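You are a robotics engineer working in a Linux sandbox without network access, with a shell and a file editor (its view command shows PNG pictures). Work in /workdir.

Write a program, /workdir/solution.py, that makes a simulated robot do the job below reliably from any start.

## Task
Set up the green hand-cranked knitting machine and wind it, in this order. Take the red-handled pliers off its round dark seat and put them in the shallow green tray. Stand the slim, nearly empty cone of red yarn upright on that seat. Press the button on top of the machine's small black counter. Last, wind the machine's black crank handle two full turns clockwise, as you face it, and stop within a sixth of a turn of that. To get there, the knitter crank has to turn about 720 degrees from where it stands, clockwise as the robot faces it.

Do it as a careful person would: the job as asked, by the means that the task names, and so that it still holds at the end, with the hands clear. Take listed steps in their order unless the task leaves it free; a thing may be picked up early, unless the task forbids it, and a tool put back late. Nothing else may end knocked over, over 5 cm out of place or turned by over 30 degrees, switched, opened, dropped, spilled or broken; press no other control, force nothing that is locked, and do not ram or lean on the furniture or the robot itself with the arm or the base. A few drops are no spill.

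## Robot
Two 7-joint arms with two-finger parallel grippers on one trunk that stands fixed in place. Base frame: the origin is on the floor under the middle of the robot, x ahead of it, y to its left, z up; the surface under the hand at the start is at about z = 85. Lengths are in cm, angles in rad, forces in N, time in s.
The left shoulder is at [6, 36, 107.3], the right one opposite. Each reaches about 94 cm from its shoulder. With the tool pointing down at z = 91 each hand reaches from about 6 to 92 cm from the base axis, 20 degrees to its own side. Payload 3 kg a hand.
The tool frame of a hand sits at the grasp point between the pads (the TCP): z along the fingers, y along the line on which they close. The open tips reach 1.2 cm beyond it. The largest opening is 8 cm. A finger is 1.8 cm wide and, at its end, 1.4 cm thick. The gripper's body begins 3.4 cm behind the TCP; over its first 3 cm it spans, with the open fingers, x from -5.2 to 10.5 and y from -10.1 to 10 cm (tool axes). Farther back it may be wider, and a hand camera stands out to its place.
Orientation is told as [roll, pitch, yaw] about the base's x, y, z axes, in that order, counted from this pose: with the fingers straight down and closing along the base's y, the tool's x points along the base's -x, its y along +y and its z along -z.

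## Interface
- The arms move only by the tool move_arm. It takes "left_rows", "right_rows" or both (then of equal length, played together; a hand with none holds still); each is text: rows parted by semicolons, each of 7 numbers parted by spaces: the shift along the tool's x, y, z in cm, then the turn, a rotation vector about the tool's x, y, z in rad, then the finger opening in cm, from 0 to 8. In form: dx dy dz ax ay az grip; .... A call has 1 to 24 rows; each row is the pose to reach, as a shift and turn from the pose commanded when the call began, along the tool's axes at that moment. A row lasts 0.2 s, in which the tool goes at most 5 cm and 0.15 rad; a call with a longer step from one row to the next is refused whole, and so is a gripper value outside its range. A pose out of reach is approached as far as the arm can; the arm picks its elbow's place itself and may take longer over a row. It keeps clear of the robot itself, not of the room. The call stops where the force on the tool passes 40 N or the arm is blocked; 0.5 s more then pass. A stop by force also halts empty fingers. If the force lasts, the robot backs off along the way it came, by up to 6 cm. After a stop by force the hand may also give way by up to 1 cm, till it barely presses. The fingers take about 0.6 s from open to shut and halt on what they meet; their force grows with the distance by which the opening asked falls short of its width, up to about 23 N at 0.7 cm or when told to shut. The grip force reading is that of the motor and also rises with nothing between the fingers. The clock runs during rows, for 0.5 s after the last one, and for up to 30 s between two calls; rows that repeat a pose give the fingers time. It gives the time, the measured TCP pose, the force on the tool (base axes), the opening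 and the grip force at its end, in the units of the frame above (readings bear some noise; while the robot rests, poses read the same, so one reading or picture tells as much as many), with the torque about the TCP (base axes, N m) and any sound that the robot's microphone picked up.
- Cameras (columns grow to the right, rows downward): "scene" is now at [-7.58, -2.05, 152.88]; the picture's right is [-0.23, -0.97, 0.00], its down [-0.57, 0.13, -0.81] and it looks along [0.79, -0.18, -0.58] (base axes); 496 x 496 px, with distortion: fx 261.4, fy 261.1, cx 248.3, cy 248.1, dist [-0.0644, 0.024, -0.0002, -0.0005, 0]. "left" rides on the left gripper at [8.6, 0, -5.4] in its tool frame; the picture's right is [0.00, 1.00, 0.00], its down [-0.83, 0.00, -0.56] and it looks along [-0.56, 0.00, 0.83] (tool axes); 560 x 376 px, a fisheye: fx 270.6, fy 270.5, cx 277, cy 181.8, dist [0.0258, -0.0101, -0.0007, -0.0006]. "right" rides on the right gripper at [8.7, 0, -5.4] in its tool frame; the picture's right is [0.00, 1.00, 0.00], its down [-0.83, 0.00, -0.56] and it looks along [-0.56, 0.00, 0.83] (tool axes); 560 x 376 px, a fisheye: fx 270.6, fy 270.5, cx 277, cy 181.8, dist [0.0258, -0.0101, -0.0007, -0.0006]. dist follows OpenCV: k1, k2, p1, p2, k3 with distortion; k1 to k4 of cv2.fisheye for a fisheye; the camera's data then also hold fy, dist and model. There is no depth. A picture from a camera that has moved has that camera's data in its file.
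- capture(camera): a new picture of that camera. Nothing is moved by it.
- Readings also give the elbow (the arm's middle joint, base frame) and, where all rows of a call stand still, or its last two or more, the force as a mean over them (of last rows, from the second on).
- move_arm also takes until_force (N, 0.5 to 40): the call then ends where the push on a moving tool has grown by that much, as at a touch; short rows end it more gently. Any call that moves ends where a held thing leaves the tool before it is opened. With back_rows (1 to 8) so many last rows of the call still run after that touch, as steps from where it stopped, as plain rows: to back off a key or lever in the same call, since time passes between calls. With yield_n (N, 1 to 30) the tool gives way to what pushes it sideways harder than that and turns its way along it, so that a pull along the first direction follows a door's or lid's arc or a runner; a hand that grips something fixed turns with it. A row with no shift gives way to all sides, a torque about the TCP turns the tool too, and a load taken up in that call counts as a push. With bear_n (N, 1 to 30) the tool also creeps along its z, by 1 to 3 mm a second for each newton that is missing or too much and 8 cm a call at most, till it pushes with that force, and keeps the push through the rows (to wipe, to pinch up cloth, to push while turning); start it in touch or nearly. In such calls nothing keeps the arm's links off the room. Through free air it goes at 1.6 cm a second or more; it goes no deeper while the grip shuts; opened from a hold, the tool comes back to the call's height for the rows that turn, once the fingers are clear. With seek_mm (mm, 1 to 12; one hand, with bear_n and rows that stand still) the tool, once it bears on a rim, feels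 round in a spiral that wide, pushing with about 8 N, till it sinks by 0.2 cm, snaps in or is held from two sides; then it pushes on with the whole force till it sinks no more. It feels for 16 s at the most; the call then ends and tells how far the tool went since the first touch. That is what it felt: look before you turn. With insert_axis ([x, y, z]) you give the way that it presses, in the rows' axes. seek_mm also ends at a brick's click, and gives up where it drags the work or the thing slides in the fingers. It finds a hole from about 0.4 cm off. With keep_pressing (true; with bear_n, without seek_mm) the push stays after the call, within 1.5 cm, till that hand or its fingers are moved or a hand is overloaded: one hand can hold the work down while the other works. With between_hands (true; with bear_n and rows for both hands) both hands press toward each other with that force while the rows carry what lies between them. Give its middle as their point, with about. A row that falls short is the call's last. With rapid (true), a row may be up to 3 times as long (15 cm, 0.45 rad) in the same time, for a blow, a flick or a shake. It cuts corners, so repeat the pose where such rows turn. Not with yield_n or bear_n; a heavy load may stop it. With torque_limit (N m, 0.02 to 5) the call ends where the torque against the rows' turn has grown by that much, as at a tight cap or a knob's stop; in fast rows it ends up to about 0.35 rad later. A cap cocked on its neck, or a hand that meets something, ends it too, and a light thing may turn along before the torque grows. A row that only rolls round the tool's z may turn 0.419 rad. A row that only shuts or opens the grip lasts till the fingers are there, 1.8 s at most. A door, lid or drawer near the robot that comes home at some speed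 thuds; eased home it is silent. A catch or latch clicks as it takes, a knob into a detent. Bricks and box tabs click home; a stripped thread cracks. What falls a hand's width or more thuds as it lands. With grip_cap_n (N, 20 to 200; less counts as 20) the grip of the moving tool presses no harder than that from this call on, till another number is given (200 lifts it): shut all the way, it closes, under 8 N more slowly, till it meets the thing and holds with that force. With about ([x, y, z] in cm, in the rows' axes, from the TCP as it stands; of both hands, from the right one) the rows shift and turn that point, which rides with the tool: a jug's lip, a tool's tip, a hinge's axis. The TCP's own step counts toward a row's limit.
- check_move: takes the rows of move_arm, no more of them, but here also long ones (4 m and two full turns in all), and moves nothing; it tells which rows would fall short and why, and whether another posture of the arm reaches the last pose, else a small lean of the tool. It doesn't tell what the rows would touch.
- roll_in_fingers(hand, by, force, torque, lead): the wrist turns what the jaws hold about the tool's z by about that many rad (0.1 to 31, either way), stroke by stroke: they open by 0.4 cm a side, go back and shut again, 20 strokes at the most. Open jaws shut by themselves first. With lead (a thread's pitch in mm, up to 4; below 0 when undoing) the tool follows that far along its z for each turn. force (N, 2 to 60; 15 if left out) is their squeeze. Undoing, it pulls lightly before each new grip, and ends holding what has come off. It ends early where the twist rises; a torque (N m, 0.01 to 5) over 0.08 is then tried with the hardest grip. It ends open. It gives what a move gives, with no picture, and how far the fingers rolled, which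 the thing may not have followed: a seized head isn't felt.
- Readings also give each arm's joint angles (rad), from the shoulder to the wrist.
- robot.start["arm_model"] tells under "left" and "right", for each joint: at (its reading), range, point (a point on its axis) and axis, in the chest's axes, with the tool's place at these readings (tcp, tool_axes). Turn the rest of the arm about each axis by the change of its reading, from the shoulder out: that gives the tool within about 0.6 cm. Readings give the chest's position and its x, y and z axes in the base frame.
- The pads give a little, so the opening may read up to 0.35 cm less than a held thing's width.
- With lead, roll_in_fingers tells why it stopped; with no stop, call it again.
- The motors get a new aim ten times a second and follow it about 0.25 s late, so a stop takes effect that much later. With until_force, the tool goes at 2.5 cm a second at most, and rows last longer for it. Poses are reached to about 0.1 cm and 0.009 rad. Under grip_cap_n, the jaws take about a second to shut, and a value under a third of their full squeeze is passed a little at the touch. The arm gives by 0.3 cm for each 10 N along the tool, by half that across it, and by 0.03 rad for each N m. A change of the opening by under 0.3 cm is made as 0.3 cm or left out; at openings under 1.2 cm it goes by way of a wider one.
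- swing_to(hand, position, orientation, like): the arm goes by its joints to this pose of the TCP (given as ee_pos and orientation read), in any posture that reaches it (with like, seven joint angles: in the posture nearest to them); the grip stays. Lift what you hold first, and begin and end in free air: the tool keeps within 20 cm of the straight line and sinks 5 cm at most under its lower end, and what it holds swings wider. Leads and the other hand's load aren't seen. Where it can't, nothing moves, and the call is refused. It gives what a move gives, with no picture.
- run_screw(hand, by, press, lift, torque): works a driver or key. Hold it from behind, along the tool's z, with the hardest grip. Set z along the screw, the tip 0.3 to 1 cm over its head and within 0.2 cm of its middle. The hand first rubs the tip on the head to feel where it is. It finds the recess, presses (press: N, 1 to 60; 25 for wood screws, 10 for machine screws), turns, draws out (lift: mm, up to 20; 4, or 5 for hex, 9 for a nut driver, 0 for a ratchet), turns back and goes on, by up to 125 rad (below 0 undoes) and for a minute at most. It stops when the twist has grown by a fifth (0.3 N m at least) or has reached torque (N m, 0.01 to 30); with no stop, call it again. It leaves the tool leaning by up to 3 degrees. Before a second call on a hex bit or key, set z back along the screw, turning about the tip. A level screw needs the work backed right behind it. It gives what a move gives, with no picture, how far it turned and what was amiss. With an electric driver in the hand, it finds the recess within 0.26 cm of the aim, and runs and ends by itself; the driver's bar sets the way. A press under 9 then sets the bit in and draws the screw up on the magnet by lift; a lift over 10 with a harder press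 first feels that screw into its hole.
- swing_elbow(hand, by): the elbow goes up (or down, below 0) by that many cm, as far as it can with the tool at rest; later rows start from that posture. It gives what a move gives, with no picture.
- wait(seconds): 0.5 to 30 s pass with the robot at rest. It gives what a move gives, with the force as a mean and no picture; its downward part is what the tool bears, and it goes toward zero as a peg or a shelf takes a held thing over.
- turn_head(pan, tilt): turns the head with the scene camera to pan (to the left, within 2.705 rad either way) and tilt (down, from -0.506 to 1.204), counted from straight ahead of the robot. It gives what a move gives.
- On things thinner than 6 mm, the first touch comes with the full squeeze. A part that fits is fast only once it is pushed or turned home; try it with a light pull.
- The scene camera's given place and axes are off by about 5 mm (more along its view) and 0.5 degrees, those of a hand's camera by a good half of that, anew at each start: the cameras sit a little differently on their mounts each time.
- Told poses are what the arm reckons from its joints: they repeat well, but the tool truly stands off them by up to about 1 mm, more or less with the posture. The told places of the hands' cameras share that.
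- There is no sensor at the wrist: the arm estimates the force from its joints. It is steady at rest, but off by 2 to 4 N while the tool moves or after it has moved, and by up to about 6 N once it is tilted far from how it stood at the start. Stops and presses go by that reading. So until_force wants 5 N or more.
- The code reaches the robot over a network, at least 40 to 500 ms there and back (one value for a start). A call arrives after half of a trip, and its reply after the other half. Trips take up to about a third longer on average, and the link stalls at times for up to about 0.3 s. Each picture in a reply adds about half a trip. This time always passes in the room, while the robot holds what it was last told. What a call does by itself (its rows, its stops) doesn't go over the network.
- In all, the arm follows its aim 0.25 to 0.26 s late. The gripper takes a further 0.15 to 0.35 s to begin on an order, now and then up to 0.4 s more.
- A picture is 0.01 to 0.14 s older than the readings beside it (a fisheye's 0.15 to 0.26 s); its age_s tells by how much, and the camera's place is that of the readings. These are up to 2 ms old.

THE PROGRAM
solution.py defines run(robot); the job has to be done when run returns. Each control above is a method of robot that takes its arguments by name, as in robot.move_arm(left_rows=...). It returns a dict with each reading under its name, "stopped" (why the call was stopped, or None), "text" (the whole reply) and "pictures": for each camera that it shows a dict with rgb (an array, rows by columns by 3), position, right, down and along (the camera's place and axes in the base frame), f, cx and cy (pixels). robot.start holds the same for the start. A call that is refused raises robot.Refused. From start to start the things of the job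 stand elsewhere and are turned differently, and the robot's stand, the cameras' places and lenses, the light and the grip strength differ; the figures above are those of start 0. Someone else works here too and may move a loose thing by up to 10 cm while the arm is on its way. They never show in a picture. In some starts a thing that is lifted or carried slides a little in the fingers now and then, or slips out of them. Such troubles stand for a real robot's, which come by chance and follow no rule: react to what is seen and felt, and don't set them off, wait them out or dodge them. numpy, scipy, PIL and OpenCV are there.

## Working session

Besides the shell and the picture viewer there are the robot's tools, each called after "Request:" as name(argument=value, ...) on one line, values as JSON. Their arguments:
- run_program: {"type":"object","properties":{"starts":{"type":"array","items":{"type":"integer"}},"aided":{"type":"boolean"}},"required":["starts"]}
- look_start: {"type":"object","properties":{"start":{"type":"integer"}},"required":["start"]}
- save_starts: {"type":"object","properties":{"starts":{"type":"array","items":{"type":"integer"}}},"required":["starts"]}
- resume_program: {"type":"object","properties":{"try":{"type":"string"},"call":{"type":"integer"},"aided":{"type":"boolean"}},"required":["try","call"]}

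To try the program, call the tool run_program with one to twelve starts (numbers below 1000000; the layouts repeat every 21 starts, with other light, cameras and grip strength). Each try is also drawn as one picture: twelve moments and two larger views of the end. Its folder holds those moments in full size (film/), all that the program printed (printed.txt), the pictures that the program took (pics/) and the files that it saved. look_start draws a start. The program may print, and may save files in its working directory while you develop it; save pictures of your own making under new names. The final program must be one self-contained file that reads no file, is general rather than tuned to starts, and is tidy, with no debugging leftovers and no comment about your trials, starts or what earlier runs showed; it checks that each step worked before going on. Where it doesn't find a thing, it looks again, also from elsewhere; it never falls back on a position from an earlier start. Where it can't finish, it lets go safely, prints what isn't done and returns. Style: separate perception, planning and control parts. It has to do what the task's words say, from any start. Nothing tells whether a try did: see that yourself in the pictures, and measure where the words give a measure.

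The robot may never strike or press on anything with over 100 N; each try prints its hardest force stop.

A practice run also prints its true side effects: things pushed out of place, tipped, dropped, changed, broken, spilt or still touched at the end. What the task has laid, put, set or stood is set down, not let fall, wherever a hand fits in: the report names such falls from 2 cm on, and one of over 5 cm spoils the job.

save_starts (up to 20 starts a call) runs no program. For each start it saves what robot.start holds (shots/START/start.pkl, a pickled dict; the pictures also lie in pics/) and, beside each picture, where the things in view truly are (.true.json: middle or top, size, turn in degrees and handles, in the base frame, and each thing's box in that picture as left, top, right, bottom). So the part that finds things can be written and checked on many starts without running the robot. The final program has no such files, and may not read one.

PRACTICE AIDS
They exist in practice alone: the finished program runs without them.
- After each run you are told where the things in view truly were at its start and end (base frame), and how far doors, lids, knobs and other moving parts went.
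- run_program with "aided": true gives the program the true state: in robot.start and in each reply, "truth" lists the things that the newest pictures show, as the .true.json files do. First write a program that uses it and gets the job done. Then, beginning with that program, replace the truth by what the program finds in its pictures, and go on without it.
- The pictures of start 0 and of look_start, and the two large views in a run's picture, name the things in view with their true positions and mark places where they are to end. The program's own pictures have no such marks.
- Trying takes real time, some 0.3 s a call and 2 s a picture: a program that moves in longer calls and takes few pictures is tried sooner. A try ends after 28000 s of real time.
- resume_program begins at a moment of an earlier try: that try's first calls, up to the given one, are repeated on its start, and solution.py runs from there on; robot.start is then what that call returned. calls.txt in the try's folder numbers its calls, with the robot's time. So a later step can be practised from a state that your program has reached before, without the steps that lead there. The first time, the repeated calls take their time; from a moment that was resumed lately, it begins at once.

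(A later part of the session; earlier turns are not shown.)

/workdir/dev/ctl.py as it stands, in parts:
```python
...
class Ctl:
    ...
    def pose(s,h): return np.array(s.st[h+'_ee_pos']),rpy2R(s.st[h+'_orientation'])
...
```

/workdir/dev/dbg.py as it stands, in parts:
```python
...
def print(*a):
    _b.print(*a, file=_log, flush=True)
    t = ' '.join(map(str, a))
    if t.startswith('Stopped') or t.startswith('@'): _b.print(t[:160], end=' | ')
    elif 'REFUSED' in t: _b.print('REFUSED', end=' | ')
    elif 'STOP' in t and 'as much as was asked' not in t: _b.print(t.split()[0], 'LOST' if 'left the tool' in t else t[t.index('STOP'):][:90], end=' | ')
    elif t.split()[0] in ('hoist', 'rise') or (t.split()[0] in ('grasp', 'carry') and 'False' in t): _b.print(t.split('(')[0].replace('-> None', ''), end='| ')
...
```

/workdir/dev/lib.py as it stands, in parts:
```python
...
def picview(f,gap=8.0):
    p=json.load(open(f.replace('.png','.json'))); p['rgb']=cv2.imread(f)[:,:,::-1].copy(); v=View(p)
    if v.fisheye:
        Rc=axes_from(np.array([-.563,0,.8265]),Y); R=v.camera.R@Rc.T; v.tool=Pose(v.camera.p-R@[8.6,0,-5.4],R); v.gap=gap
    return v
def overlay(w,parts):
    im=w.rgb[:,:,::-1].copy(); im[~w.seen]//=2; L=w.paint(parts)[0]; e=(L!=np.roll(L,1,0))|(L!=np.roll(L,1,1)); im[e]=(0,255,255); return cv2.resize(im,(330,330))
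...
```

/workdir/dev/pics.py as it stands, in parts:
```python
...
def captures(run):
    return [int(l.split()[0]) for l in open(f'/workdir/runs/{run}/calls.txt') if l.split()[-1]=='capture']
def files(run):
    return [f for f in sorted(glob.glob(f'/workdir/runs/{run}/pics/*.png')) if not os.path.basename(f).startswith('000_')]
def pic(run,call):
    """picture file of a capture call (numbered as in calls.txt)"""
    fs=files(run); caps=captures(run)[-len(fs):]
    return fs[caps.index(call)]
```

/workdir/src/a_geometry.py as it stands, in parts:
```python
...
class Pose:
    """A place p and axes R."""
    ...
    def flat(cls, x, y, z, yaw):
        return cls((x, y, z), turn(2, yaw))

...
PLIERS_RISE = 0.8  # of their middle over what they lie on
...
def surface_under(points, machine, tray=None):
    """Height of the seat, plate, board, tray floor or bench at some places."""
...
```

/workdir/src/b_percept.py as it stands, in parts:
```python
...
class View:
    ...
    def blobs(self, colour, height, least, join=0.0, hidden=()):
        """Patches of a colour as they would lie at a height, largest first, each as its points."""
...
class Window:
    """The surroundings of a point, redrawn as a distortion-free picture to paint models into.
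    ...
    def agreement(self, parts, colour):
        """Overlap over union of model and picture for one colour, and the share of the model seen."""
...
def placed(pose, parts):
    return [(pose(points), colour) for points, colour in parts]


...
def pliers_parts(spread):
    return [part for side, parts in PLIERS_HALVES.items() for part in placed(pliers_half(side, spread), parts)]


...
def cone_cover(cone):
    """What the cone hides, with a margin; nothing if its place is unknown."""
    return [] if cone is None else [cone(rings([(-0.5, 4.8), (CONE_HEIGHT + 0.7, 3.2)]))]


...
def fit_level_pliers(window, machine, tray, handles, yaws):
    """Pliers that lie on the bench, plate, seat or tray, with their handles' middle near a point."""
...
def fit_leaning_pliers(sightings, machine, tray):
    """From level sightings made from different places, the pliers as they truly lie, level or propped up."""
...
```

```bash
cd /workdir && cat src/e_job.py
```

```text
# =============================================================================
# The job
# =============================================================================

class Lookout:
    """Keeps the scene up to date, and moves head and hands to where they can see."""
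    HEAD_AIMS = ((0.0, 0.72), (0.5, 0.72), (-0.5, 0.72), (0.0, 0.5), (0.0, 0.95))
    # Places in the machine's axes from which the hands' cameras cover the bench.
    SEARCH_SPOTS = ((-5, 0, 2), (-32, 22, 0), (-32, -8, 0), (-32, -38, 0), (0, 24, 0))

    def __init__(self, body, mover, scene):
        self.body, self.mover, self.scene = body, mover, scene
        self.forget_pliers()

    def forget_pliers(self):
        """The pliers may have moved: earlier pictures of them no longer count."""
        self.sightings, self.pliers_known = [], False

    def spot(self, name, view):
        """Look for the tray, cone or pliers in a picture; note its pose and tell whether that is now known."""
        scene = self.scene
        if name == "pliers":
            return self.spot_pliers(view)
        if name == "tray":
            pose = scene.tray and find_tray(view, scene.tray) or find_tray(view)
        else:
            pose = find_cone(view, scene.machine, scene.cone)
        if pose:
            setattr(scene, name, pose)
        return pose is not None

    def spot_pliers(self, view):
        """Where the pliers may be propped up on something, it takes pictures from two places to know them."""
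        scene = self.scene
        found = self.pliers_known and track_pliers(view, scene.pliers, scene.spread, scene.cone)
        if not found:
            found = find_pliers(view, scene.machine, scene.tray, scene.cone, scene.pliers)
            if found is None:
                return False
            others = [other for other in self.sightings if other.agrees(found)]
            self.sightings = others + [found] * (view.tool is not None)
            self.pliers_known = view.tool is not None and surely_level(found, scene.machine)
            others = sorted((other for other in others if other.parallax(found) > 0.2), key=found.parallax)
            if others and view.tool is not None and not self.pliers_known:
                found = fit_leaning_pliers([found, *others[-2:]], scene.machine, scene.tray)
                self.pliers_known = found.convinces(0.52)
        scene.pliers, scene.spread = found.pose, found.spread
        return self.pliers_known

    def overviews(self):
        for pan, tilt in self.HEAD_AIMS:
            yield self.body.look_round(pan, tilt)

    def close_views(self, point, count=3, distance=28):
        """Pictures of a point by the hands' cameras, each from another place."""
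        options = [(cost, hand, posture) for hand in HANDS
                   for cost, posture in self.mover.planner(hand).viewpoints(point, distance)]
        visited = []
        for _, hand, posture in sorted(options, key=lambda option: option[0]):
            eye = self.body.arms[hand].tool(posture)(CAMERA_PLACE)
            if len(visited) < count and all(np.linalg.norm(eye - place) > 8 for place in visited):
                visited.append(eye)
                if self.mover.go(hand, posture):
                    yield self.body.look(hand)

    def survey(self):
        """Find everything that the job needs, first from the head, then the machine from close by."""
        scene = self.scene
        for view in self.overviews():
            scene.machine = scene.machine or find_machine(view)
            if scene.machine and all([getattr(scene, name) or self.spot(name, view) for name in ("cone", "tray")]):
                scene.crank = find_crank(view, scene.machine) or 0.0
                break
        if scene.machine is None:
            raise Unfinished("the knitting machine is not to be seen")
        self.search("cone")
        self.search("tray")
        for view in self.close_views(scene.machine((-3, -3, 2)), 4):
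            if self.refine_machine(view):
                self.spot("pliers", view)
                break
        else:
            raise Unfinished("the machine's seat cannot be made out from close by")
        if not self.pliers_known:
            self.search("pliers")

    def refine_machine(self, view):
        scene = self.scene
        machine = refine_machine(view, scene.machine, cone_cover(scene.cone) + pliers_cover(scene.pliers))
        scene.machine = machine or scene.machine
        return machine is not None

    def tray_unmoved(self, view):
        """Whether a picture, even of a part of the tray only, agrees with its noted pose."""
        noted = self.scene.tray
        tray = find_tray(view, noted)
        return tray is not None and tray.distance(noted) < 2.0 and tray.angle(noted) < 0.12

    def inspect(self, name):
        """Look from close by at the place where a thing was last."""
        pose = getattr(self.scene, name)
        point, distance = (pose(8 * Z), 30) if name == "cone" else (pose.p + 2 * Z, 28)
        return any(self.spot(name, view) for view in self.close_views(point, 3, distance))

    def search(self, name):
        """Find a thing: where it was last, then from the head, then all over the bench."""
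        if getattr(self.scene, name) and self.inspect(name):
            return
        for hand in HANDS:
            self.mover.park(hand)
        sweep = (view for spot in self.SEARCH_SPOTS for view in self.close_views(self.scene.machine(spot), 1, 36))
        for view in itertools.chain(self.overviews(), sweep):
            before = getattr(self.scene, name)
            self.spot(name, view)
            if getattr(self.scene, name) is not before and self.inspect(name):
                return
        raise Unfinished(f"the {name} cannot be found")

    def crank(self, view, near):
        """Note the crank's angle, in the turn that is nearest to a given one; tell whether it was seen."""
        angle = find_crank(view, self.scene.machine)
        if angle is not None:
            self.scene.crank = near + wrap(angle - near)
        return angle is not None


class Job:
    """The steps of the job. Each one checks its outcome, tries again, and raises Unfinished at last."""
    ATTEMPTS = 12
    WINDING = 4 * np.pi
    EMPTY = 0.6  # shut fingers that read less than this hold nothing

    def __init__(self, robot):
        self.scene, self.body = Scene(), Body(robot)
        self.mover = Mover(self.body, self.scene)
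        self.lookout = Lookout(self.body, self.mover, self.scene)
        self.fallen = False  # whether the thing being moved was last let fall, not set down

    def steps(self):
        return [("look over the bench", self.prepare),
                ("put the pliers in the tray", lambda: self.bring(PLIERS)),
                ("stand the cone on the seat", lambda: self.bring(CONE)),
                ("press the counter's button", self.press_button),
                ("wind the crank two turns", self.wind),
                ("check that everything is still in place", self.check)]

    def prepare(self):
        self.mover.fold_arms()
        self.lookout.survey()

    # ---- pliers and cone

    def bring(self, cargo):
        """Set a thing down in its place, and see that it is there. One that falls into place is set down anew."""
        self.fallen = False
        for attempt in range(self.ATTEMPTS):
            plan = self.plan_for(cargo, attempt)
            if plan is None:
                self.scene.snags = ()
            landed = plan is not None and self.handle(cargo, *plan)
            self.review(cargo, plan and plan[0], landed)
            if cargo.arrived(self.scene) and not (self.fallen and plan and attempt < self.ATTEMPTS - 1):
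                return
        raise Unfinished(f"the {cargo.name} could not be put in place")

    def plan_for(self, cargo, attempt):
        """How to carry a thing to its place; where it offers no steady grip, it is first shifted elsewhere."""
        plan = self.mover.best_plan(lambda planner: planner.transfer(cargo), attempt)
        steady = plan is not None and not plan[2].sag
        if cargo.arrived(self.scene):
            return plan if steady else None
        worth_shifting = attempt % 4 < 3 if cargo.propped(self.scene) else attempt == 0
        if plan is None or (worth_shifting and not steady):
            plan = self.mover.best_plan(lambda planner: planner.shift(cargo), attempt) or plan
        return plan or self.mover.best_plan(lambda planner: planner.transfer(cargo, spare=-0.4), attempt)

    def review(self, cargo, hand, landed):
        """See where a thing is after a go at it; where that is not as expected, look more closely."""
        lookout, scene = self.lookout, self.scene
        view = hand and self.body.look(hand)
        seen = view and lookout.spot(cargo.name, view) and landed == cargo.arrived(scene)
        if cargo is PLIERS and scene.pliers.distance(scene.tray) < 24:
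            if not (seen and landed and lookout.tray_unmoved(view)):
                lookout.search("tray")
        if not seen:
            lookout.search(cargo.name)

    def handle(self, cargo, hand, posture, grip, way=None):
        """Take a thing and carry it, or shift it along a given way; tells whether it was set down in its place."""
        body, landed = self.body, False
        body.set_fingers(hand, OPEN)
        if not self.mover.go(hand, posture):
            return False
        if self.grasp(hand, cargo, grip):
            if way or self.holds(hand, grip):
                if way:
                    self.tow(hand, [body.tool(hand) * pose for pose in way])
                else:
                    landed, grip = self.carry(hand, cargo, grip)
                self.fallen = body.held_width(hand) < self.EMPTY
                rest = self.resting_under(hand, grip) * grip.hold
                if not (landed or self.fallen) and body.tool(hand).p[2] > rest.p[2] + 1:
                    body.lower(hand, rest)
            setattr(self.scene, cargo.name, self.resting_under(hand, grip))
        self.let_go(hand, cargo, grip)
        return landed and not self.fallen

    def grasp(self, hand, cargo, grip):
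        """Come at a thing in stages, looking at each, and shut the fingers; False if it is not as planned."""
        body = self.body
        tool = getattr(self.scene, cargo.name) * grip.reach
        for stage in range(2):
            body.reach(hand, cargo.stations(tool)[stage])
            view = body.look(hand)
            if stage and cargo is PLIERS and not view.shows(self.scene.pliers(PLIERS.HANDLES)):
                break
            if not self.lookout.spot(cargo.name, view):
                return False
            expected, tool = tool, getattr(self.scene, cargo.name) * grip.reach
            if tool.distance(expected) > 2.0 or tool.angle(expected) > 0.2:
                return False
        self.lookout.forget_pliers()
        body.set_fingers(hand, grip.opening)
        near = tool.backed(1.0)
        body.follow(hand, line(body.tool(hand), near, 0.5) + line(near, tool, 0.2), until_force=7)
        if body.tool(hand).distance(tool) > cargo.leeway:
            if cargo is PLIERS:
                tips = np.array([(0, side * (grip.opening / 2 + 0.7), FINGER_REACH + 0.4, 0.4) for side in (1, -1)])
                self.scene.snags += (along([body.tool(hand)], tips)[0],)
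            return False
        self.scene.snags = ()
        body.close_on(hand, grip.width)
        return body.held_width(hand) > self.EMPTY

    def holds(self, hand, grip):
        width = self.body.held_width(hand)
        return width > self.EMPTY and abs(width - grip.width) < 1.2

    def tow(self, hand, path):
        """Take a pinched thing along a path; go on if it only rolls onto its narrow side between the fingers."""
        body = self.body
        width = body.gap(hand)
        if not body.follow(hand, path) and self.EMPTY < body.held_width(hand) < width - 0.5:
            body.follow(hand, path[np.argmin([pose.distance(body.tool(hand)) for pose in path]):])

    def carry(self, hand, cargo, grip):
        """Take what the hand holds to its place and set it down; gives whether it got there, and the grip."""
        body = self.body
        for attempt in range(6):
            planner = self.mover.planner(hand, attempt)
            legs = planner.delivery(cargo, grip, body.tool(hand))
            if legs is None:
                if not self.hoist(hand, cargo, grip, planner):
                    break
            elif cargo is PLIERS:
                if not (body.follow(hand, legs[0]) and body.follow(hand, legs[1]) and self.holds(hand, grip)):
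                    break
                if self.land_pliers(hand, legs[2][-1]):
                    return True, grip
                if not (self.holds(hand, grip) and self.sight_tray(hand)):
                    break
            else:
                across, grip = self.convey_cone(hand, grip, *legs[:2])
                if not self.holds(hand, grip):
                    break
                if across:
                    body.lower(hand, legs[2][-1])
                    return True, grip
        return False, grip

    def land_pliers(self, hand, tool):
        """Lower the pliers into the tray, if that is where it was; tells whether they got down to its floor."""
        if not self.lookout.tray_unmoved(self.body.look(hand)):
            return False
        self.body.lower(hand, tool)
        return self.body.tool(hand).p[2] < tool.p[2] + 1.3

    def sight_tray(self, hand):
        """Find the tray anew from higher up, with the pliers in hand; tells whether it was seen."""
        for height in (17, 25):
            self.mover.rise(hand, max(BENCH_Z + height - self.body.tool(hand).p[2], 0))
            if self.lookout.spot("tray", self.body.look(hand)):
                return True
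        return any(self.lookout.spot("tray", view) for view in self.lookout.overviews())

    def convey_cone(self, hand, grip, up, across):
        """Carry the cone in short stretches, for as long as it stays put between the fingers.

        Gives whether it went all the way, and the grip as it is now.
        """
        body = self.body
        width = body.held_width(hand)
        for stretch in [up] + [across[i:i + 4] for i in range(0, len(across), 4)]:
            went = body.follow(hand, stretch)
            if body.held_width(hand) < self.EMPTY:
                return False, grip
            view = body.look(hand)
            assumed = view.tool * grip.hold.inverse()
            cone = find_held_cone(view, assumed) or assumed.backed((width - view.gap) / CONE_TAPER)
            if not went or cone.distance(assumed) > 1.2:
                return False, replace(grip, hold=cone.inverse() * view.tool)
        return True, grip

    def hoist(self, hand, cargo, grip, planner):
        """Swing a thing to over its place, where the arm cannot go there on a level path."""
        landings = planner.landings(cargo, grip, self.body.tool(hand))
        if not landings:
            return False
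        self.mover.rise(hand, 10)
        return (self.holds(hand, grip) and self.mover.travel(hand, landings[0][2], grip.load, (cargo.name,))
                and self.holds(hand, grip))

    def resting_under(self, hand, grip):
        """The pose that the thing in hand has once it is lowered straight onto what is under it."""
        pose = self.body.tool(hand) * grip.hold.inverse()
        spheres = carried(grip.shape, pose.p, pose.R)
        level = surface_under(pose.p, self.scene.machine, self.scene.tray)
        return pose.moved((level - (spheres[:, 2] - spheres[:, 3]).min()) * Z)

    def let_go(self, hand, cargo, grip):
        """Open and withdraw; fingers that have lost the thing withdraw first, so as not to stir it."""
        body = self.body
        if body.opening[hand] == 0 and body.gap(hand) > self.EMPTY:
            body.set_fingers(hand, grip.release)
        way_out = cargo.approach(body.tool(hand))[-2::-1]
        if self.mover.planner(hand).room(cargo.name).clearance(along(way_out, HAND_SPHERES)).min() > 0:
            body.follow(hand, way_out)
        else:
            self.mover.rise(hand, 10)
        body.set_fingers(hand, OPEN)

    # ---- button

    def press_button(self):
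        body, planned = self.body, self.scene.machine(BUTTON)
        for attempt in range(4):
            plan = self.mover.best_plan(lambda planner: planner.press(planned), attempt)
            if plan is None:
                continue
            hand, posture, tool = plan
            body.set_fingers(hand, OPEN)
            if not self.mover.go(hand, posture):
                continue
            body.reach(hand, tool.moved(9 * Z))
            button = find_button(body.look(hand), self.scene.machine)
            if button is not None:
                tool = tool.moved((button - planned) / 2)
            body.set_fingers(hand, 0.0)
            body.reach(hand, tool.moved(0.6 * Z), 1.5, until_force=8)
            clicked = body.push_down(hand, 1.8, 30)
            body.reach(hand, tool.moved(9 * Z))
            if clicked:
                return
        raise Unfinished("the button did not click")

    # ---- crank

    def wind(self):
        body, scene, goal = self.body, self.scene, None
        for attempt in range(self.ATTEMPTS):
            remaining = self.WINDING if goal is None else goal - scene.crank
            for span in remaining / np.array([1, 2, 4]):
                if plan := self.mover.best_plan(lambda planner: planner.winding(scene.crank, span), attempt):
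                    break
            else:
                continue
            hand, posture, fork = plan
            body.set_fingers(hand, Fork.GAP)
            if not self.mover.go(hand, posture):
                continue
            expected = scene.crank
            body.reach(hand, fork.waiting(expected))
            if not self.lookout.crank(body.look(hand), expected):
                continue
            if goal is None:
                goal = scene.crank + self.WINDING
            if abs(scene.crank - expected) < 0.3:
                self.turn_crank(hand, fork, goal if span == remaining else scene.crank + span)
            if goal - scene.crank < 0.35:
                return
        raise Unfinished("the crank could not be wound all the way")

    def turn_crank(self, hand, fork, stop):
        """Wind toward an angle, stroke by stroke, for as long as the handle is seen to come along."""
        body, scene = self.body, self.scene
        if body.follow(hand, fork.entry(scene.crank), until_force=8):
            for start, end in fork.strokes(scene.crank, stop):
                if body.follow(hand, fork.reset(body.tool(hand), start, end)):
                    body.follow(hand, fork.stroke(start, end))
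                scene.crank = (start + end) / 2
                if not self.lookout.crank(body.look(hand), scene.crank) or abs(scene.crank - end) > 0.3:
                    break
        body.follow(hand, fork.exit(body.tool(hand)))
        self.lookout.crank(body.look(hand), scene.crank)

    # ---- the end

    def check(self):
        """Look the bench over once more, and put back what has left its place."""
        for cargo in (PLIERS, CONE):
            self.clear_hands()
            put = getattr(self.scene, cargo.name)
            view = self.body.look_round(bearing(put.p), 0.72)
            self.lookout.spot(cargo.name, view)
            if getattr(self.scene, cargo.name).distance(put) > 4:
                self.lookout.search(cargo.name)
                if not cargo.arrived(self.scene):
                    self.bring(cargo)

    def clear_hands(self):
        """Set down whatever a hand still holds, and park both arms."""
        body = self.body
        for hand in HANDS:
            if body.opening[hand] == 0 and body.gap(hand) > self.EMPTY:
                tool = body.tool(hand)
                body.lower(hand, tool.moved((BENCH_Z + 2 - tool.p[2]) * Z))
                body.set_fingers(hand, OPEN)
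                self.mover.rise(hand, 12)
            self.mover.park(hand)


def run(robot):
    job = Job(robot)
    steps = job.steps()
    for number, (_, step) in enumerate(steps):
        try:
            step()
        except (Unfinished, robot.Refused) as reason:
            print(f"Stopped: {reason}. Not done: " + "; ".join(name for name, _ in steps[number:]) + ".")
            break
    if job.scene.machine is not None:
        job.clear_hands()
```

```bash
cd /workdir && cat dev/rim.py dev/dbg.py dev/ed.py dev/story.sh dev/res.py dev/x.py; ls runs | tail -30
```

```text
# ---- development only: recovery drill for pliers dropped near the tray's rim ----
def run(robot):
    job = Job(_Spy(robot)); body, scene = job.body, job.scene
    rng = np.random.default_rng(int(abs(robot.start['pictures']['scene']['f']) * 1000) + int(robot.start['pictures']['scene']['rgb'].sum()))
    count = []; h = job.handle
    def handle(cargo, hand, posture, grip, way=None):
        count.append(('S' if way else 'C') + f'{grip.hold.p[0]:.0f}' + (f'~{grip.sag:.0f}' if grip.sag else '')); print('go', count[-1], _TRUE['pliers'])
        return h(cargo, hand, posture, grip, way)
    job.handle = handle
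    job.prepare(); job.bring(PLIERS)
    for k in range(4):
        plan = job.plan_for(PLIERS, 1)
        if plan is None: print('@no re-pick'); break
        hand, posture, grip = plan
        job.mover.go(hand, posture)
        if not job.grasp(hand, PLIERS, grip): job.let_go(hand, PLIERS, grip); job.review(PLIERS, hand, False); continue
        top = body.tool(hand).moved(4.9 * Z); body.reach(hand, top)
        room = job.mover.planner(hand).room('pliers')
        for _ in range(300):
            way = turn(2, rng.uniform(-0.7, 0.7)) @ unit((scene.machine.p - top.p) * (1, 1, 0))
            end = Pose(top.p + rng.uniform(4, 17) * way, turn(2, rng.uniform(-0.9, 0.9)) @ top.R)
            path = line(top, end) + [end.moved(2 * way)] + [end.moved(-2 * way * i) for i in (1, 2)]
            over = np.abs(scene.tray.local(along([end], grip.load)[0][:, :3])[:, :2]) < TRAY_INNER
            if 0.1 < over.all(1).mean() < 0.75 and room.clearance(along(path, np.vstack([grip.load, HAND_SPHERES]))).min() > 0.7 and job.mover.planner(hand).can_follow(path, 'pliers'): break
        else: print('@no drop site'); end = top
        t_before = _TRUE['passed sample tray']
        body.reach(hand, end.moved(2 * way)); o = body.tool(hand)
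        body._play(hand, [(*o.local(o.p - way * d + up * Z), 0, 0, 0, g) for d, up, g in ((1.5, 0, 6.5), (3, 0, 6.5), (4.5, 1, 6.5), (5, 4, 6.5), (5, 6, 0), (5, 6, 0), (5, 6, 0))])
        body.held_width(hand); scene.pliers = job.resting_under(hand, grip); job.let_go(hand, PLIERS, grip)
        count[:] = []; n = body.robot.n
        def moved(a, b): return f'{np.linalg.norm(np.subtract(a[0], b[0])):.1f}/{abs(a[1] - b[1]):.0f}'
        try:
            job.review(PLIERS, hand, False); tr, t_drop = _TRUE['pliers'], _TRUE['passed sample tray']
            print(f'@n{n} at {scene.tray.local(tr[0]).round(0)} t{tr[2]} tray {moved(t_before, t_drop)}')
            job.plan_for = lambda c, a: Job.plan_for(job, c, a + 1)
            job.bring(PLIERS)
            print(f'@ok {" ".join(count)} t{_TRUE["pliers"][2]} tray {moved(t_drop, _TRUE["passed sample tray"])}')
        except Unfinished as e:
            print(f'@FAIL {" ".join(count)} {e}'); break
    job.clear_hands()


# ---- development only ----
import time as _time
np.set_printoptions(precision=2, suppress=True, linewidth=200)
import builtins as _b
_log = open('log.txt', 'w'); _TRUE = {}
def print(*a):
    _b.print(*a, file=_log, flush=True)
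    t = ' '.join(map(str, a))
    if t.startswith('Stopped') or t.startswith('@'): _b.print(t[:160], end=' | ')
    elif 'REFUSED' in t: _b.print('REFUSED', end=' | ')
    elif 'STOP' in t and 'as much as was asked' not in t: _b.print(t.split()[0], 'LOST' if 'left the tool' in t else t[t.index('STOP'):][:90], end=' | ')
    elif t.split()[0] in ('hoist', 'rise') or (t.split()[0] in ('grasp', 'carry') and 'False' in t): _b.print(t.split('(')[0].replace('-> None', ''), end='| ')
class _Spy:
    def __init__(s, r): s.r, s.start, s.Refused, s.n, s.hand, s.last = r, r.start, r.Refused, 0, 'left', _TRUE
    def __getattr__(s, name):
        f = getattr(s.r, name)
        def call(**kw):
            try: t = f(**kw)
            except s.Refused as e:
                print('   REFUSED', name, str(e)[:200], kw.get('position'), kw.get('like')); raise
            s.n += 1
            h = kw.get('hand') or ('left' if 'left_rows' in kw else 'right' if 'right_rows' in kw else s.hand); s.hand = h
            if name == 'capture':
                print(f'   #{s.n} capture', kw['camera'])
                for x in t.get('truth', []):
                    if x['name'] in ('pliers', 'nearly empty cone', 'passed sample tray') and 'centre' in x and s.last.get(x['name']) != (v := (x['centre'], x.get('yaw'), x.get('tilt'))):
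                        s.last[x['name']] = v; print('      true', x['name'], *v)
            else:
                rows = kw.get(h + '_rows', '')
                print(f"   #{s.n} {name} {h[0]} n={rows.count(';') + 1} t={t['time']} p={t[h + '_ee_pos']} o={t[h + '_orientation']} F={t[h + '_wrist_force']} gap={t[h + '_finger_gap']}/{t[h + '_finger_force']}"
                      + (f" q={np.array(t[h + '_joint angles'])} d={np.abs(np.array(t[h + '_joint angles']) - kw['like']).max():.2f}" if name == 'swing_to' else '')
                      + (f" STOP {t['stopped']}" if t['stopped'] else '')
                      + ''.join(f' {k}={v}' for k, v in t.items() if 'sound' in k or 'heard' in k))
            return t
        return call
_run = run
def run(robot): _run(_Spy(robot))
def _wrap(cls, name, show=lambda s, r: r):
    f = getattr(cls, name)
    def g(*a, **k):
        t = _time.process_time(); r = f(*a, **k)
        print(f'{name}', *[x if isinstance(x, (str, int, float)) else getattr(x, 'name', '') for x in a[1:]], '->', show(a[0], r), f'({_time.process_time() - t:.1f}s)')
        return r
    setattr(cls, name, g)
def _ps(p): return None if p is None else f'{p.p} rpy {np.degrees(Rotation.from_matrix(p.R).as_euler("xyz")).round()}'
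def _cs(c): return f'mid {c(8.7 * Z)} tilt {np.degrees(np.arccos(min(c.R[2, 2], 1))):.0f} to {np.degrees(bearing(c.R[:, 2])):.0f}'
def _gs(x): return f'grip {x.hold.p} op {x.opening:.1f} w {x.width:.1f}' if isinstance(x, Grip) else (x.droop, x.swivel) if isinstance(x, Fork) else type(x).__name__
_spot = Lookout.spot
def _sp(s, name, *a):
    b = getattr(s.scene, name); r = _spot(s, name, *a); p = getattr(s.scene, name)
    print('spot', name, r, None if p is b else _cs(p) if name == 'cone' else _ps(p), f'spread {s.scene.spread:.2f}' if name == 'pliers' else ''); return r
Lookout.spot = _sp
_wrap(Lookout, 'refine_machine', lambda s, r: (r, _ps(s.scene.machine)))
_wrap(Lookout, 'crank', lambda s, r: (r, round(float(np.degrees(s.scene.crank)))))
_wrap(Lookout, 'search')
_wrap(Mover, 'best_plan', lambda s, r: r and (r[0], r[1], [_gs(x) for x in r[2:]]))
for _n in ('grasp', 'hoist', 'let_go', 'press_button', 'wind', 'check', 'land_pliers'): _wrap(Job, _n)
_wrap(Job, 'convey_cone', lambda s, r: r[0])
_wrap(Job, 'carry', lambda s, r: r[0])
_wrap(Mover, 'rise')
_fb = find_button
def find_button(v, m):
    r = _fb(v, m); print('button', r, m(BUTTON)); return r
_fh = find_held_cone
def find_held_cone(v, g):
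    r = _fh(v, g); print('held cone', r and _cs(r), 'assumed', _cs(g)); return r
_wrap(Lookout, 'tray_unmoved')
def sub(f,a,b):
    s=open(f).read(); assert s.count(a)==1,(f,s.count(a),a); open(f,'w').write(s.replace(a,b))
def between(f,a,b,new):
    s=open(f).read(); i=s.index(a); j=s.index(b,i) if b else len(s); open(f,'w').write(s[:i]+new+s[j:])
A,B,C,D,E=['/workdir/src/'+n+'.py' for n in ('a_geometry','b_percept','c_plan','d_control','e_job')]
#!/bin/bash
# story.sh RUN FROM TO : truth, plans, gaps
python3 - "$@" <<'P'
import sys,re
run,a,b=sys.argv[1],int(sys.argv[2]),int(sys.argv[3]); n=0; gap=None
for l in open(f'/workdir/runs/{run}/log.txt'):
    l=l.rstrip(); m=re.match(r'\s+#(\d+) (\w+)',l)
    if m: n=int(m[1])
    if not a<=n<=b: continue
    if m:
        if m[2]=='move_arm':
            g=re.search(r'gap=([\d.]+)/([\d.]+)',l)
            if float(g[2])>5 or 'STOP' in l: print(re.sub(r' t=[\d.]+| F=\[.*?\]| move_arm','',l).replace('stopped in row','row').replace('the force on the tool changed by as much as was asked','touch').strip()[:125])
    elif l.strip().startswith('true'): print(f'  #{n}',l.strip().replace('passed sample ',''))
    elif l.startswith(('go','@','grasp','carry','land_','hoist','rise')) or (l.startswith('spot pliers') and ('True' in l or 'None' in l)): print(re.sub(r' \([\d.]+s\)','',l)[:110])
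P


# ---- development only: go on from the middle of a try ----
def resumed(robot):
    spy = _Spy(robot); spy.start = dict(robot.wait(seconds=0.5)); spy.start.setdefault('arm_model', {'left': {'range': [[-2.86234, 2.86234], [-1.72788, 1.72788], [-2.86234, 2.86234], [0.10472, 3.03687], [-2.86234, 2.86234], [-0.57596, 3.12414], [-3.64774, 2.07694]], 'point': [[6.0, 36.0, 0.0], [6.0, 36.0, 0.0], [-1.22, 38.16, 30.69], [6.0, 34.68, 32.63], [41.51, 17.94, 33.58], [41.51, 17.94, 33.58], [49.5, 14.25, 22.88]], 'axis': [[0.0, 0.0, -1.0], [0.2866, 0.958, 0.0], [0.2286, -0.0684, -0.9711], [0.4254, 0.9043, 0.0365], [-0.8919, 0.4121, 0.1862], [0.4195, 0.9078, 0.0002], [0.0001, -0.0002, 1.0]]}, 'right': {'range': [[-2.86234, 2.86234], [-1.72788, 1.72788], [-2.86234, 2.86234], [0.10472, 3.03687], [-2.86234, 2.86234], [-0.57596, 3.12414], [-3.64774, 2.07694]], 'point': [[6.0, -36.0, 0.0], [6.0, -36.0, 0.0], [-6.34, -37.01, 29.07], [1.25, -36.81, 32.3], [40.38, -35.47, 35.34], [40.38, -35.47, 35.34], [49.17, -35.13, 24.63]], 'axis': [[0.0, 0.0, 1.0], [-0.0819, 0.9966, 0.0], [-0.3905, -0.0321, 0.92], [-0.0357, 0.9992, 0.0197], [0.9903, 0.038, -0.1339], [-0.0383, 0.9993, 0.0001], [-0.0004, 0.0001, -1.0]]}}); spy.start.setdefault('chest position', [0, 0, 107.32])
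    job = Job(spy); scene = job.scene
    for hand in HANDS:
        if job.body.tool(hand).p[2] < 112: job.body.reach(hand, job.body.tool(hand).moved(15 * Z))
    job.prepare()
    return job


def run(robot):
    job = resumed(robot); scene, body = job.scene, job.body
    h = job.handle
    def handle(cargo, hand, posture, grip, way=None):
        print('@go', hand[0], 'shift' if way else 'carry', f'x{grip.hold.p[0]:.1f} sag{grip.sag}', _ps(scene.pliers), _TRUE['pliers'])
        return h(cargo, hand, posture, grip, way)
    job.handle = handle
    job.bring(PLIERS)
    print('@end', _TRUE['pliers'], _TRUE.get('passed sample tray'))
020_start75
020_start78
020_start82
020_start83
021_start105
021_start106
021_start107
021_start108
021_start109
021_start110
021_start111
021_start112
021_start113
021_start114
021_start115
022_start110
023_start110
024_start110
025_start110
026_start110
027_start110
028_start110
029_start110
030_start110
031_start13
031_start16
031_start2
031_start20
031_start6
031_start8
```

```bash
cd /workdir && for s in 2 6 8 13 16 20; do echo "== $s"; grep -E '^(@|go)' runs/031_start$s/log.txt | cut -c1-130; done
```

```text
== 2
go C0 ([84.8, 24.3, 87.9], 117.0, 1)
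@n52 at [-11.   4.   4.] t12 tray 0.1/1
go S6 ([59.8, 59.1, 89.1], 172.0, 12)
go C0 ([58.3, 46.1, 85.8], 170.0, 1)
@ok S6 C0 t1 tray 0.1/1
@n115 at [-6.  3.  3.] t35 tray 0.2/0
go S6 ([54.9, 61.1, 88.3], -116.0, 35)
go S7 ([62.1, 44.2, 85.8], -143.0, 1)
go C0 ([62.0, 44.3, 85.8], -145.0, 1)
@ok S6 S7 C0 t1 tray 0.5/1
@n200 at [-3.  7.  4.] t2 tray 0.1/1
go S7 ([50.6, 57.5, 89.3], -148.0, 2)
go S7 ([56.1, 41.6, 85.8], -150.0, 1)
go C0 ([56.1, 41.6, 85.8], -150.0, 1)
@ok S7 S7 C0 t1 tray 0.0/0
@n280 at [-2.  3.  3.] t15 tray 0.1/0
go S7 ([50.1, 61.6, 88.1], -136.0, 15)
go C0 ([58.5, 44.7, 85.8], -158.0, 1)
@ok S7 C0 t1 tray 0.1/0
== 6
go C0 ([79.7, -1.1, 87.9], 105.0, 1)
go C0 ([79.8, -1.1, 87.9], 105.0, 1)
@FAIL  the pliers cannot be found
== 8
go C0 ([78.7, -20.3, 87.9], -79.0, 1)
@n52 at [-7. -1.  3.] t16 tray 0.2/0
go S7 ([48.9, -4.5, 88.2], -59.0, 16)
go S7 ([48.9, -4.5, 88.2], -59.0, 16)
go C-3~12 ([49.0, -5.1, 88.3], -58.0, 16)
go S7 ([47.5, -5.4, 88.2], -67.0, 15)
go S6 ([58.5, 7.0, 85.8], -44.0, 1)
go C0 ([64.6, 6.2, 85.8], -24.0, 1)
go C0 ([60.2, 5.1, 85.8], -36.0, 1)
@ok S7 S7 C-3~12 S7 S6 C0 C0 t1 tray 2.9/4
@n213 at [-9. -3.  4.] t22 tray 0.3/0
go S6 ([54.0, -1.9, 89.2], -28.0, 22)
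go S7 ([54.0, -1.9, 89.2], -28.0, 22)
go C-3~12 ([54.0, -1.9, 89.2], -28.0, 22)
@ok S6 S7 C-3~12 t1 tray 0.3/2
@no re-pick
== 13
go C0 ([80.7, 11.8, 87.9], -88.0, 1)
@no re-pick
== 16
go S5 ([86.8, -4.9, 87.9], 90.0, 1)
go C0 ([84.2, -0.4, 87.9], 134.0, 1)
go C0 ([79.5, 3.7, 87.6], 150.0, 6)
@n78 at [-5. -4.  3.] t25 tray 0.1/0
go S7 ([58.0, 22.1, 88.1], -70.0, 25)
go S7 ([56.6, 19.1, 88.8], -76.0, 20)
go C0 ([54.0, 2.1, 85.8], -100.0, 1)
@ok S7 S7 C0 t1 tray 1.1/4
@n169 at [-9. -6.  4.] t1 tray 0.2/0
go S6 ([58.6, 19.0, 89.2], -87.0, 1)
go C0 ([54.9, 3.0, 85.8], -129.0, 1)
go C0 ([53.4, -4.5, 85.8], -100.0, 1)
@ok S6 C0 C0 t1 tray 0.0/0
@n240 at [-15.   1.   3.] t18 tray 0.8/1
go S6 ([52.4, 13.8, 88.1], -91.0, 18)
go C0 ([56.4, 3.2, 85.8], -135.0, 1)
@ok S6 C0 t1 tray 0.1/1
@n300 at [-13.  -0.   1.] t1 tray 0.9/3
go S6 ([54.3, 16.8, 85.8], 179.0, 1)
go S6 ([54.3, 16.8, 85.8], 179.0, 1)
go C-3~12 ([54.3, 16.8, 85.8], 179.0, 1)
@ok S6 S6 C-3~12 t1 tray 1.1/4
== 20
go S4 ([85.1, 1.8, 87.9], -99.0, 1)
go C0 ([80.3, 3.6, 87.9], -58.0, 2)
@n67 at [-8.  4.  4.] t29 tray 0.1/0
go S6 ([67.3, 10.8, 88.5], -72.0, 29)
go S6 ([49.7, -0.9, 88.7], -35.0, 26)
go C0~4 ([49.7, -0.9, 88.7], -35.0, 26)
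go S7 ([49.4, -1.3, 88.8], -30.0, 31)
go S-0~6 ([67.1, 18.4, 87.6], -62.0, 168)
go S6 ([67.0, 17.8, 87.7], -60.0, 168)
go C0~4 ([67.0, 17.8, 87.7], -60.0, 168)
@ok S6 S6 C0~4 S7 S-0~6 S6 C0~4 t179 tray 8.8/67
@n209 at [-3. -4.  3.] t165 tray 0.2/0
go S6 ([71.2, 18.9, 88.0], -28.0, 165)
go S7 ([55.8, 6.8, 88.6], -48.0, 158)
go C-2~4 ([55.8, 6.8, 88.6], -48.0, 158)
go S7 ([55.8, 6.8, 88.6], -48.0, 158)
go S7 ([47.0, -9.7, 86.6], -91.0, 173)
go C-0 ([56.6, -10.0, 85.8], -106.0, 179)
@ok S6 S7 C-2~4 S7 S7 C-0 t179 tray 14.4/2
@n352 at [-0. -1.  1.] t179 tray 0.2/0
go C0 ([54.5, 14.5, 86.2], -41.0, 179)
@ok C0 t179 tray 0.3/0
@n400 at [-3. -8.  3.] t163 tray 0.4/1
go S7 ([61.9, 13.1, 88.0], -76.0, 163)
go C0 ([48.6, -9.4, 85.8], -31.0, 179)
go C-2~2 ([48.6, -9.4, 85.8], -31.0, 179)
go C-4~2 ([48.6, -9.4, 85.8], -31.0, 179)
go C-3~6 ([48.6, -9.4, 85.8], -31.0, 179)
go S5 ([48.6, -9.4, 85.8], -31.0, 179)
go C0 ([56.8, -5.0, 85.8], -62.0, 179)
@ok S7 C0 C-2~2 C-4~2 C-3~6 S5 C0 t179 tray 19.3/15
```

```bash
cd /workdir && cat dev/lib.py dev/pics.py dev/show.py dev/pl7.py; ls runs/031_start6 runs/031_start6/pics | head -60
```

```text
import glob,pickle,json,sys,time
import numpy as np
np.set_printoptions(precision=2,suppress=True,linewidth=200)
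for _f in sorted(glob.glob('/workdir/src/*.py')): exec(compile(open(_f).read(),_f,'exec'))
def load(s):
    d=pickle.load(open(f'/workdir/shots/{s}/start.pkl','rb')); T={}
    for c in ['scene','left','right']:
        for t in json.load(open(f'/workdir/shots/{s}/pics/000_{c}.true.json'))['things']:
            T[t['name']+('_top' if 'top' in t else '')]=t
    return d,T
def tool_of(d,h): return Pose(d[h+'_ee_pos'],Rotation.from_euler('xyz',d[h+'_orientation']).as_matrix()@FINGERS_DOWN)
def views(d): return {c:View(p,None if c=='scene' else tool_of(d,c)) for c,p in d['pictures'].items()}
def true_poses(T):
    m=Pose([*T['knitter supply seat_top']['top'][:2],85]); t=T['passed sample tray_top']; tray=Pose.flat(*t['top'][:2],85,np.radians(t['yaw']))
    c=Pose([*T['nearly empty cone']['centre'][:2],85]); p=T['pliers']; pl=Pose.flat(*p['centre'],np.radians(p['yaw']))*Pose([0,.75,0])
    return m,tray,c,pl
def picview(f,gap=8.0):
    p=json.load(open(f.replace('.png','.json'))); p['rgb']=cv2.imread(f)[:,:,::-1].copy(); v=View(p)
    if v.fisheye:
        Rc=axes_from(np.array([-.563,0,.8265]),Y); R=v.camera.R@Rc.T; v.tool=Pose(v.camera.p-R@[8.6,0,-5.4],R); v.gap=gap
    return v
def overlay(w,parts):
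    im=w.rgb[:,:,::-1].copy(); im[~w.seen]//=2; L=w.paint(parts)[0]; e=(L!=np.roll(L,1,0))|(L!=np.roll(L,1,1)); im[e]=(0,255,255); return cv2.resize(im,(330,330))
def setup(s):
    d,T=load(s); m,tray,c,pl=true_poses(T); pl.p[2]=87.9
    sc=Scene(m,tray,c,pl,0.0,0.0); arms={h:Arm(h,d['arm_model'][h],d['chest position']) for h in HANDS}
    P={h:Planner(arms[h],PARKED.copy(),sc,arms[o].spheres(PARKED,HAND_SPHERES)) for h,o in (HANDS,HANDS[::-1])}
    return sc,P
def desc(t): return f'tilt {np.degrees(np.arccos(-t.R[2,2])):.0f} hd {np.degrees(bearing(t.R[:,2])):.0f} side {np.degrees(np.arcsin(t.R[2,1])):.0f}'

def tilted_cone(x, y, z, yaw, tilt): return Pose((x, y, z), turn(2, yaw) @ turn(1, tilt)) * Pose(-CONE_HEIGHT / 2 * Z)
import re,glob,os
def captures(run):
    return [int(l.split()[0]) for l in open(f'/workdir/runs/{run}/calls.txt') if l.split()[-1]=='capture']
def files(run):
    return [f for f in sorted(glob.glob(f'/workdir/runs/{run}/pics/*.png')) if not os.path.basename(f).startswith('000_')]
def pic(run,call):
    """picture file of a capture call (numbered as in calls.txt)"""
    fs=files(run); caps=captures(run)[-len(fs):]
    return fs[caps.index(call)]
import sys; sys.path.insert(0,'/workdir/dev')
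from pics import pic
import cv2, numpy as np
run=sys.argv[1]; ims=[cv2.resize(cv2.imread(pic(run,int(c))),(700,470)) for c in sys.argv[2:]]
if len(ims)%2 and len(ims)>1: ims.append(ims[0]*0)
cv2.imwrite('/tmp/show.png', ims[0] if len(ims)==1 else np.vstack([np.hstack(ims[i:i+2]) for i in range(0,len(ims),2)]))
exec(open('dev/lib.py').read())
for s in map(int,sys.argv[1:]):
    sc,P=setup(s); o=f'{s}:'
    for cargo in (PLIERS,CONE):
      for k in range(4):
        t0=time.time(); tr=[(r[0],h,r) for h in HANDS if (r:=P[h].transfer(cargo))]
        tr=min(tr,key=lambda x:x[0]) if tr else None
        if tr and (k or cargo is CONE or np.hypot(*tr[2][2].hold.p[:2])<1.5):
            h=tr[1]; _,q,g=tr[2]; tool=getattr(sc,cargo.name)*g.reach; p=P[h]
            p.posture=p.arm.follow(q[None],cargo.approach(tool))[0][-1][0]
            legs=p.delivery(cargo,g,tool); p.posture=PARKED.copy()
            o+=f' {cargo.name} {h[0]} x{g.hold.p[0]:.1f}'
            if legs is None: o+=' HOIST'
            else:
                low=along(legs[1][-1:],g.load)[0]; o+=f' h{(low[:,2]-low[:,3]).min()-85:.1f} n{len(legs[1])} ({time.time()-t0:.0f}s) |'
                setattr(sc,cargo.name,legs[2][-1]*g.hold.inverse())
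            break
        dr=[(r[0],h,r) for h in HANDS if (r:=P[h].shift(cargo))]
        if not dr: o+=' NONE'; break
        c,h,(_,q,g,sl)=min(dr,key=lambda x:x[0]); new=getattr(sc,cargo.name)*g.reach*sl[-1]*g.hold.inverse()
        o+=f' drag {h[0]};'
        if cargo is PLIERS: new.p[2]=surface_under(new(X),sc.machine)+.8
        setattr(sc,cargo.name,new)
    print(o,flush=True)
runs/031_start6:
calls.txt
film
film.png
log.txt
pics
printed.txt
solution.py

runs/031_start6/pics:
000_left.json
000_left.png
000_right.json
000_right.png
000_scene.json
000_scene.png
007_scene.json
007_scene.png
009_right.json
009_right.png
013_left.json
013_left.png
017_left.json
017_left.png
022_left.json
022_left.png
024_left.json
024_left.png
034_left.json
034_left.png
038_left.json
038_left.png
040_left.json
040_left.png
048_left.json
048_left.png
057_left.json
057_left.png
060_left.json
060_left.png
062_left.json
062_left.png
066_left.json
066_left.png
068_left.json
068_left.png
081_left.json
081_left.png
083_left.json
083_left.png
085_left.json
085_left.png
088_left.json
088_left.png
090_left.json
090_left.png
094_scene.json
094_scene.png
096_scene.json
096_scene.png
```

```bash
cd /workdir && grep -nE 'capture|true|spot|refine' runs/031_start6/log.txt | sed -n 1,200p | cut -c1-140 | awk -F: '$1>0' | head -90
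```

```text
6:   #6 capture scene
7:      true pliers [79.7, -1.1, 87.9] 105.0 1
8:      true nearly empty cone [60.8, -6.8, 93.7] 94.0 0
9:spot cone True mid [60.67 -6.32 93.7 ] tilt 0 to 0 
10:spot tray True [46.03 16.5  85.  ] rpy [ 0.  0. 89.] 
12:   #8 capture right
13:      true passed sample tray [46.3, 16.1, 86.7] 88.0 0
14:spot cone True mid [60.64 -7.22 93.7 ] tilt 0 to 0 
18:   #11 capture left
19:spot tray True [46.41 16.41 85.  ] rpy [ 0.  0. 89.] 
23:   #14 capture left
24:refine_machine  -> (True, '[80.81  0.   85.  ] rpy [0. 0. 0.]') (0.0s)
25:spot pliers True [78.79 -1.36 87.9 ] rpy [  0.   0. 106.] spread 0.00
31:   #18 capture left
32:spot pliers True [79.18 -1.32 87.9 ] rpy [  0.   0. 106.] spread 0.01
34:   #20 capture left
35:spot pliers True [79.16 -1.37 87.9 ] rpy [  0.   0. 106.] spread 0.00
46:   #28 capture left
47:      true pliers [79.8, -1.1, 87.9] 105.0 1
48:spot pliers True [79.23 -1.1  87.9 ] rpy [  0.   0. 106.] spread 0.00
53:   #31 capture left
54:spot pliers True [79.28 -1.25 87.9 ] rpy [  0.   0. 106.] spread 0.01
56:   #33 capture left
57:spot pliers True [79.29 -1.35 87.9 ] rpy [  0.   0. 106.] spread 0.01
64:   #39 capture left
65:      true pliers [48.0, 16.6, 90.9] 62.0 1
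76:   #46 capture left
77:      true pliers [48.0, 16.6, 86.2] 62.0 1
78:spot pliers False [47.4  16.79 86.2 ] rpy [ 0.  0. 62.] spread 0.00
80:   #48 capture left
81:spot tray True [46.36 16.31 85.  ] rpy [ 0.  0. 88.] 
84:   #50 capture left
85:spot pliers True [47.45 17.24 86.2 ] rpy [ 0.  0. 62.] spread 0.01
90:   #53 capture left
91:spot pliers True [47.25 17.04 86.2 ] rpy [ 0.  0. 62.] spread 0.00
93:   #55 capture left
94:spot pliers True [47.39 17.15 86.2 ] rpy [ 0.  0. 62.] spread 0.01
106:   #65 capture left
107:      true pliers [57.0, 15.9, 86.5] 69.0 49
108:      true passed sample tray [46.1, 15.9, 86.7] 87.0 0
109:spot pliers False None spread 0.01
111:   #67 capture left
112:spot tray True [46.17 16.22 85.  ] rpy [ 0.  0. 87.] 
115:   #69 capture left
116:spot pliers False None spread 0.01
118:   #71 capture left
119:spot pliers False None spread 0.01
121:   #73 capture left
122:spot pliers False None spread 0.01
125:   #76 capture scene
126:spot pliers False None spread 0.01
128:   #78 capture scene
129:spot pliers False None spread 0.01
131:   #80 capture scene
132:spot pliers False None spread 0.01
134:   #82 capture scene
135:spot pliers False None spread 0.01
137:   #84 capture scene
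138:spot pliers False None spread 0.01
142:   #88 capture right
143:spot pliers False None spread 0.01
145:   #90 capture right
146:spot pliers False None spread 0.01
150:   #94 capture right
151:spot pliers False None spread 0.01
153:   #96 capture right
154:spot pliers False None spread 0.01
159:   #101 capture left
160:spot pliers False None spread 0.01
```

```bash
cd /workdir && python dev/show.py 031_start6 65 67 80 82 2>&1 | tail -2; python - <<'P'
import sys; sys.path.insert(0,'dev')
from pics import *
print(captures('031_start6')); print([os.path.basename(f) for f in files('031_start6')])
P
```

```text
[6, 8, 11, 14, 18, 20, 28, 31, 33, 39, 46, 48, 50, 53, 55, 65, 67, 69, 71, 73, 76, 78, 80, 82, 84, 88, 90, 94, 96, 101]
['007_scene.png', '009_right.png', '013_left.png', '017_left.png', '022_left.png', '024_left.png', '034_left.png', '038_left.png', '040_left.png', '048_left.png', '057_left.png', '060_left.png', '062_left.png', '066_left.png', '068_left.png', '081_left.png', '083_left.png', '085_left.png', '088_left.png', '090_left.png', '094_scene.png', '096_scene.png', '098_scene.png', '100_scene.png', '102_scene.png', '107_right.png', '109_right.png', '114_right.png', '116_right.png', '123_left.png']
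```

```bash
cd /workdir && cat > /tmp/t1.py <<'P'
exec(open('/workdir/dev/lib.py').read()); sys.path.insert(0,'/workdir/dev')
from pics import pic
m=Pose.flat(80.81,0,85,0); tray=Pose.flat(46.17,16.22,85,np.radians(87)); cone=Pose([60.64,-7.22,85])
ims=[]
def rpy(p): return np.degrees(Rotation.from_matrix(p.R).as_euler('xyz')).round()
for c in (65,67,69,71,73,76,78):
    v=picview(pic('031_start6',c)); hidden=cone_cover(cone)
    for patch in v.blobs("grip", 87, 4, join=4, hidden=hidden)[:6]:
        if np.ptp(patch,axis=0).max()>24: continue
        level = surface_under(patch.mean(0), m, tray) + PLIERS_RISE
        ray = patch.mean(0) - v.camera.p
        middle = v.camera.p + ray * (level - v.camera.p[2]) / ray[2]
        w=Window(v,middle,15,size=320,hidden=hidden)
        f=fit_level_pliers(w,m,tray,middle,np.arange(0,6.28,.2)); t=time.time()
        g=fit_leaning_pliers([f],m,tray)
        a=lambda s: np.round(w.agreement(placed(s.pose,pliers_parts(s.spread)),'red'),2)
        print(c,middle,len(patch),f.pose.p,rpy(f.pose),a(f),'|',g.pose.p,rpy(g.pose),a(g),f'{time.time()-t:.1f}s')
        if np.linalg.norm(middle[:2]-(57,15))<9: ims+= [overlay(w,placed(s.pose,pliers_parts(s.spread))) for s in (f,g)]
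while len(ims)%4: ims.append(ims[0]*0)
cv2.imwrite('/tmp/show.png',np.vstack([np.hstack(ims[i:i+4]) for i in range(0,len(ims),4)]))
P
python /tmp/t1.py
```

```text
65 [55.6 13.8 85.8] 114 [54.42  9.86 85.8 ] [   0.    0. -121.] [0.4 1. ] | [54.01  9.87 86.85] [ -52.    2. -112.] [0.7 1. ] 0.2s
65 [24.81 82.26 85.8 ] 33 [22.88 91.17 85.8 ] [  0.   0. 109.] [0.03 1.  ] | [17.71 93.84 92.22] [ 95.  17. 104.] [0. 0.] 0.3s
67 [56.2  13.12 85.8 ] 102 [62.68  8.38 85.8 ] [  0.   0. -19.] [0.17 0.88] | [62.54  8.5  87.3 ] [  4. -13. -20.] [0.18 0.77] 0.2s
69 [55.77 13.12 85.8 ] 112 [54.93  8.78 85.8 ] [   0.    0. -118.] [0.33 1.  ] | [54.29 10.   87.17] [ -52.   -1. -112.] [0.8 1. ] 0.3s
71 [56.19 13.39 85.8 ] 101 [61.86  7.07 85.8 ] [  0.   0. -33.] [0.17 0.79] | [61.15  7.21 86.82] [-32.  -1. -35.] [0.21 0.75] 0.2s
71 [68.89 -8.57 87.3 ] 16 [ 70.   -19.93  87.3 ] [  0.   0. -71.] [0.17 0.01] | [ 69.18 -19.16  89.24] [ 32.  -9. -73.] [0.3  0.02] 0.2s
73 [55.91 11.97 85.8 ] 105 [57.02  8.59 85.8 ] [  0.   0. -75.] [0.24 1.  ] | [54.31  9.78 87.33] [ -52.    7. -107.] [0.86 1.  ] 0.3s
76 [57.28 15.55 85.8 ] 36 [64.76 17.64 85.8 ] [ 0.  0. 11.] [0.09 1.  ] | [62.01 21.6  87.52] [70. 17. 30.] [0.13 1.  ] 0.4s
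76 [72.58 -3.72 87.9 ] 24 [70.11 -6.59 87.3 ] [  0.   0. 165.] [0.7  0.17] | [68.1  -6.35 87.51] [  9.  17. 164.] [0.67 0.16] 0.2s
78 [57.48 15.02 85.8 ] 37 [65.17 17.41 85.8 ] [ 0.  0. 11.] [0.09 1.  ] | [61.69 21.1  87.3 ] [64. 16. 33.] [0.15 1.  ] 0.3s
```

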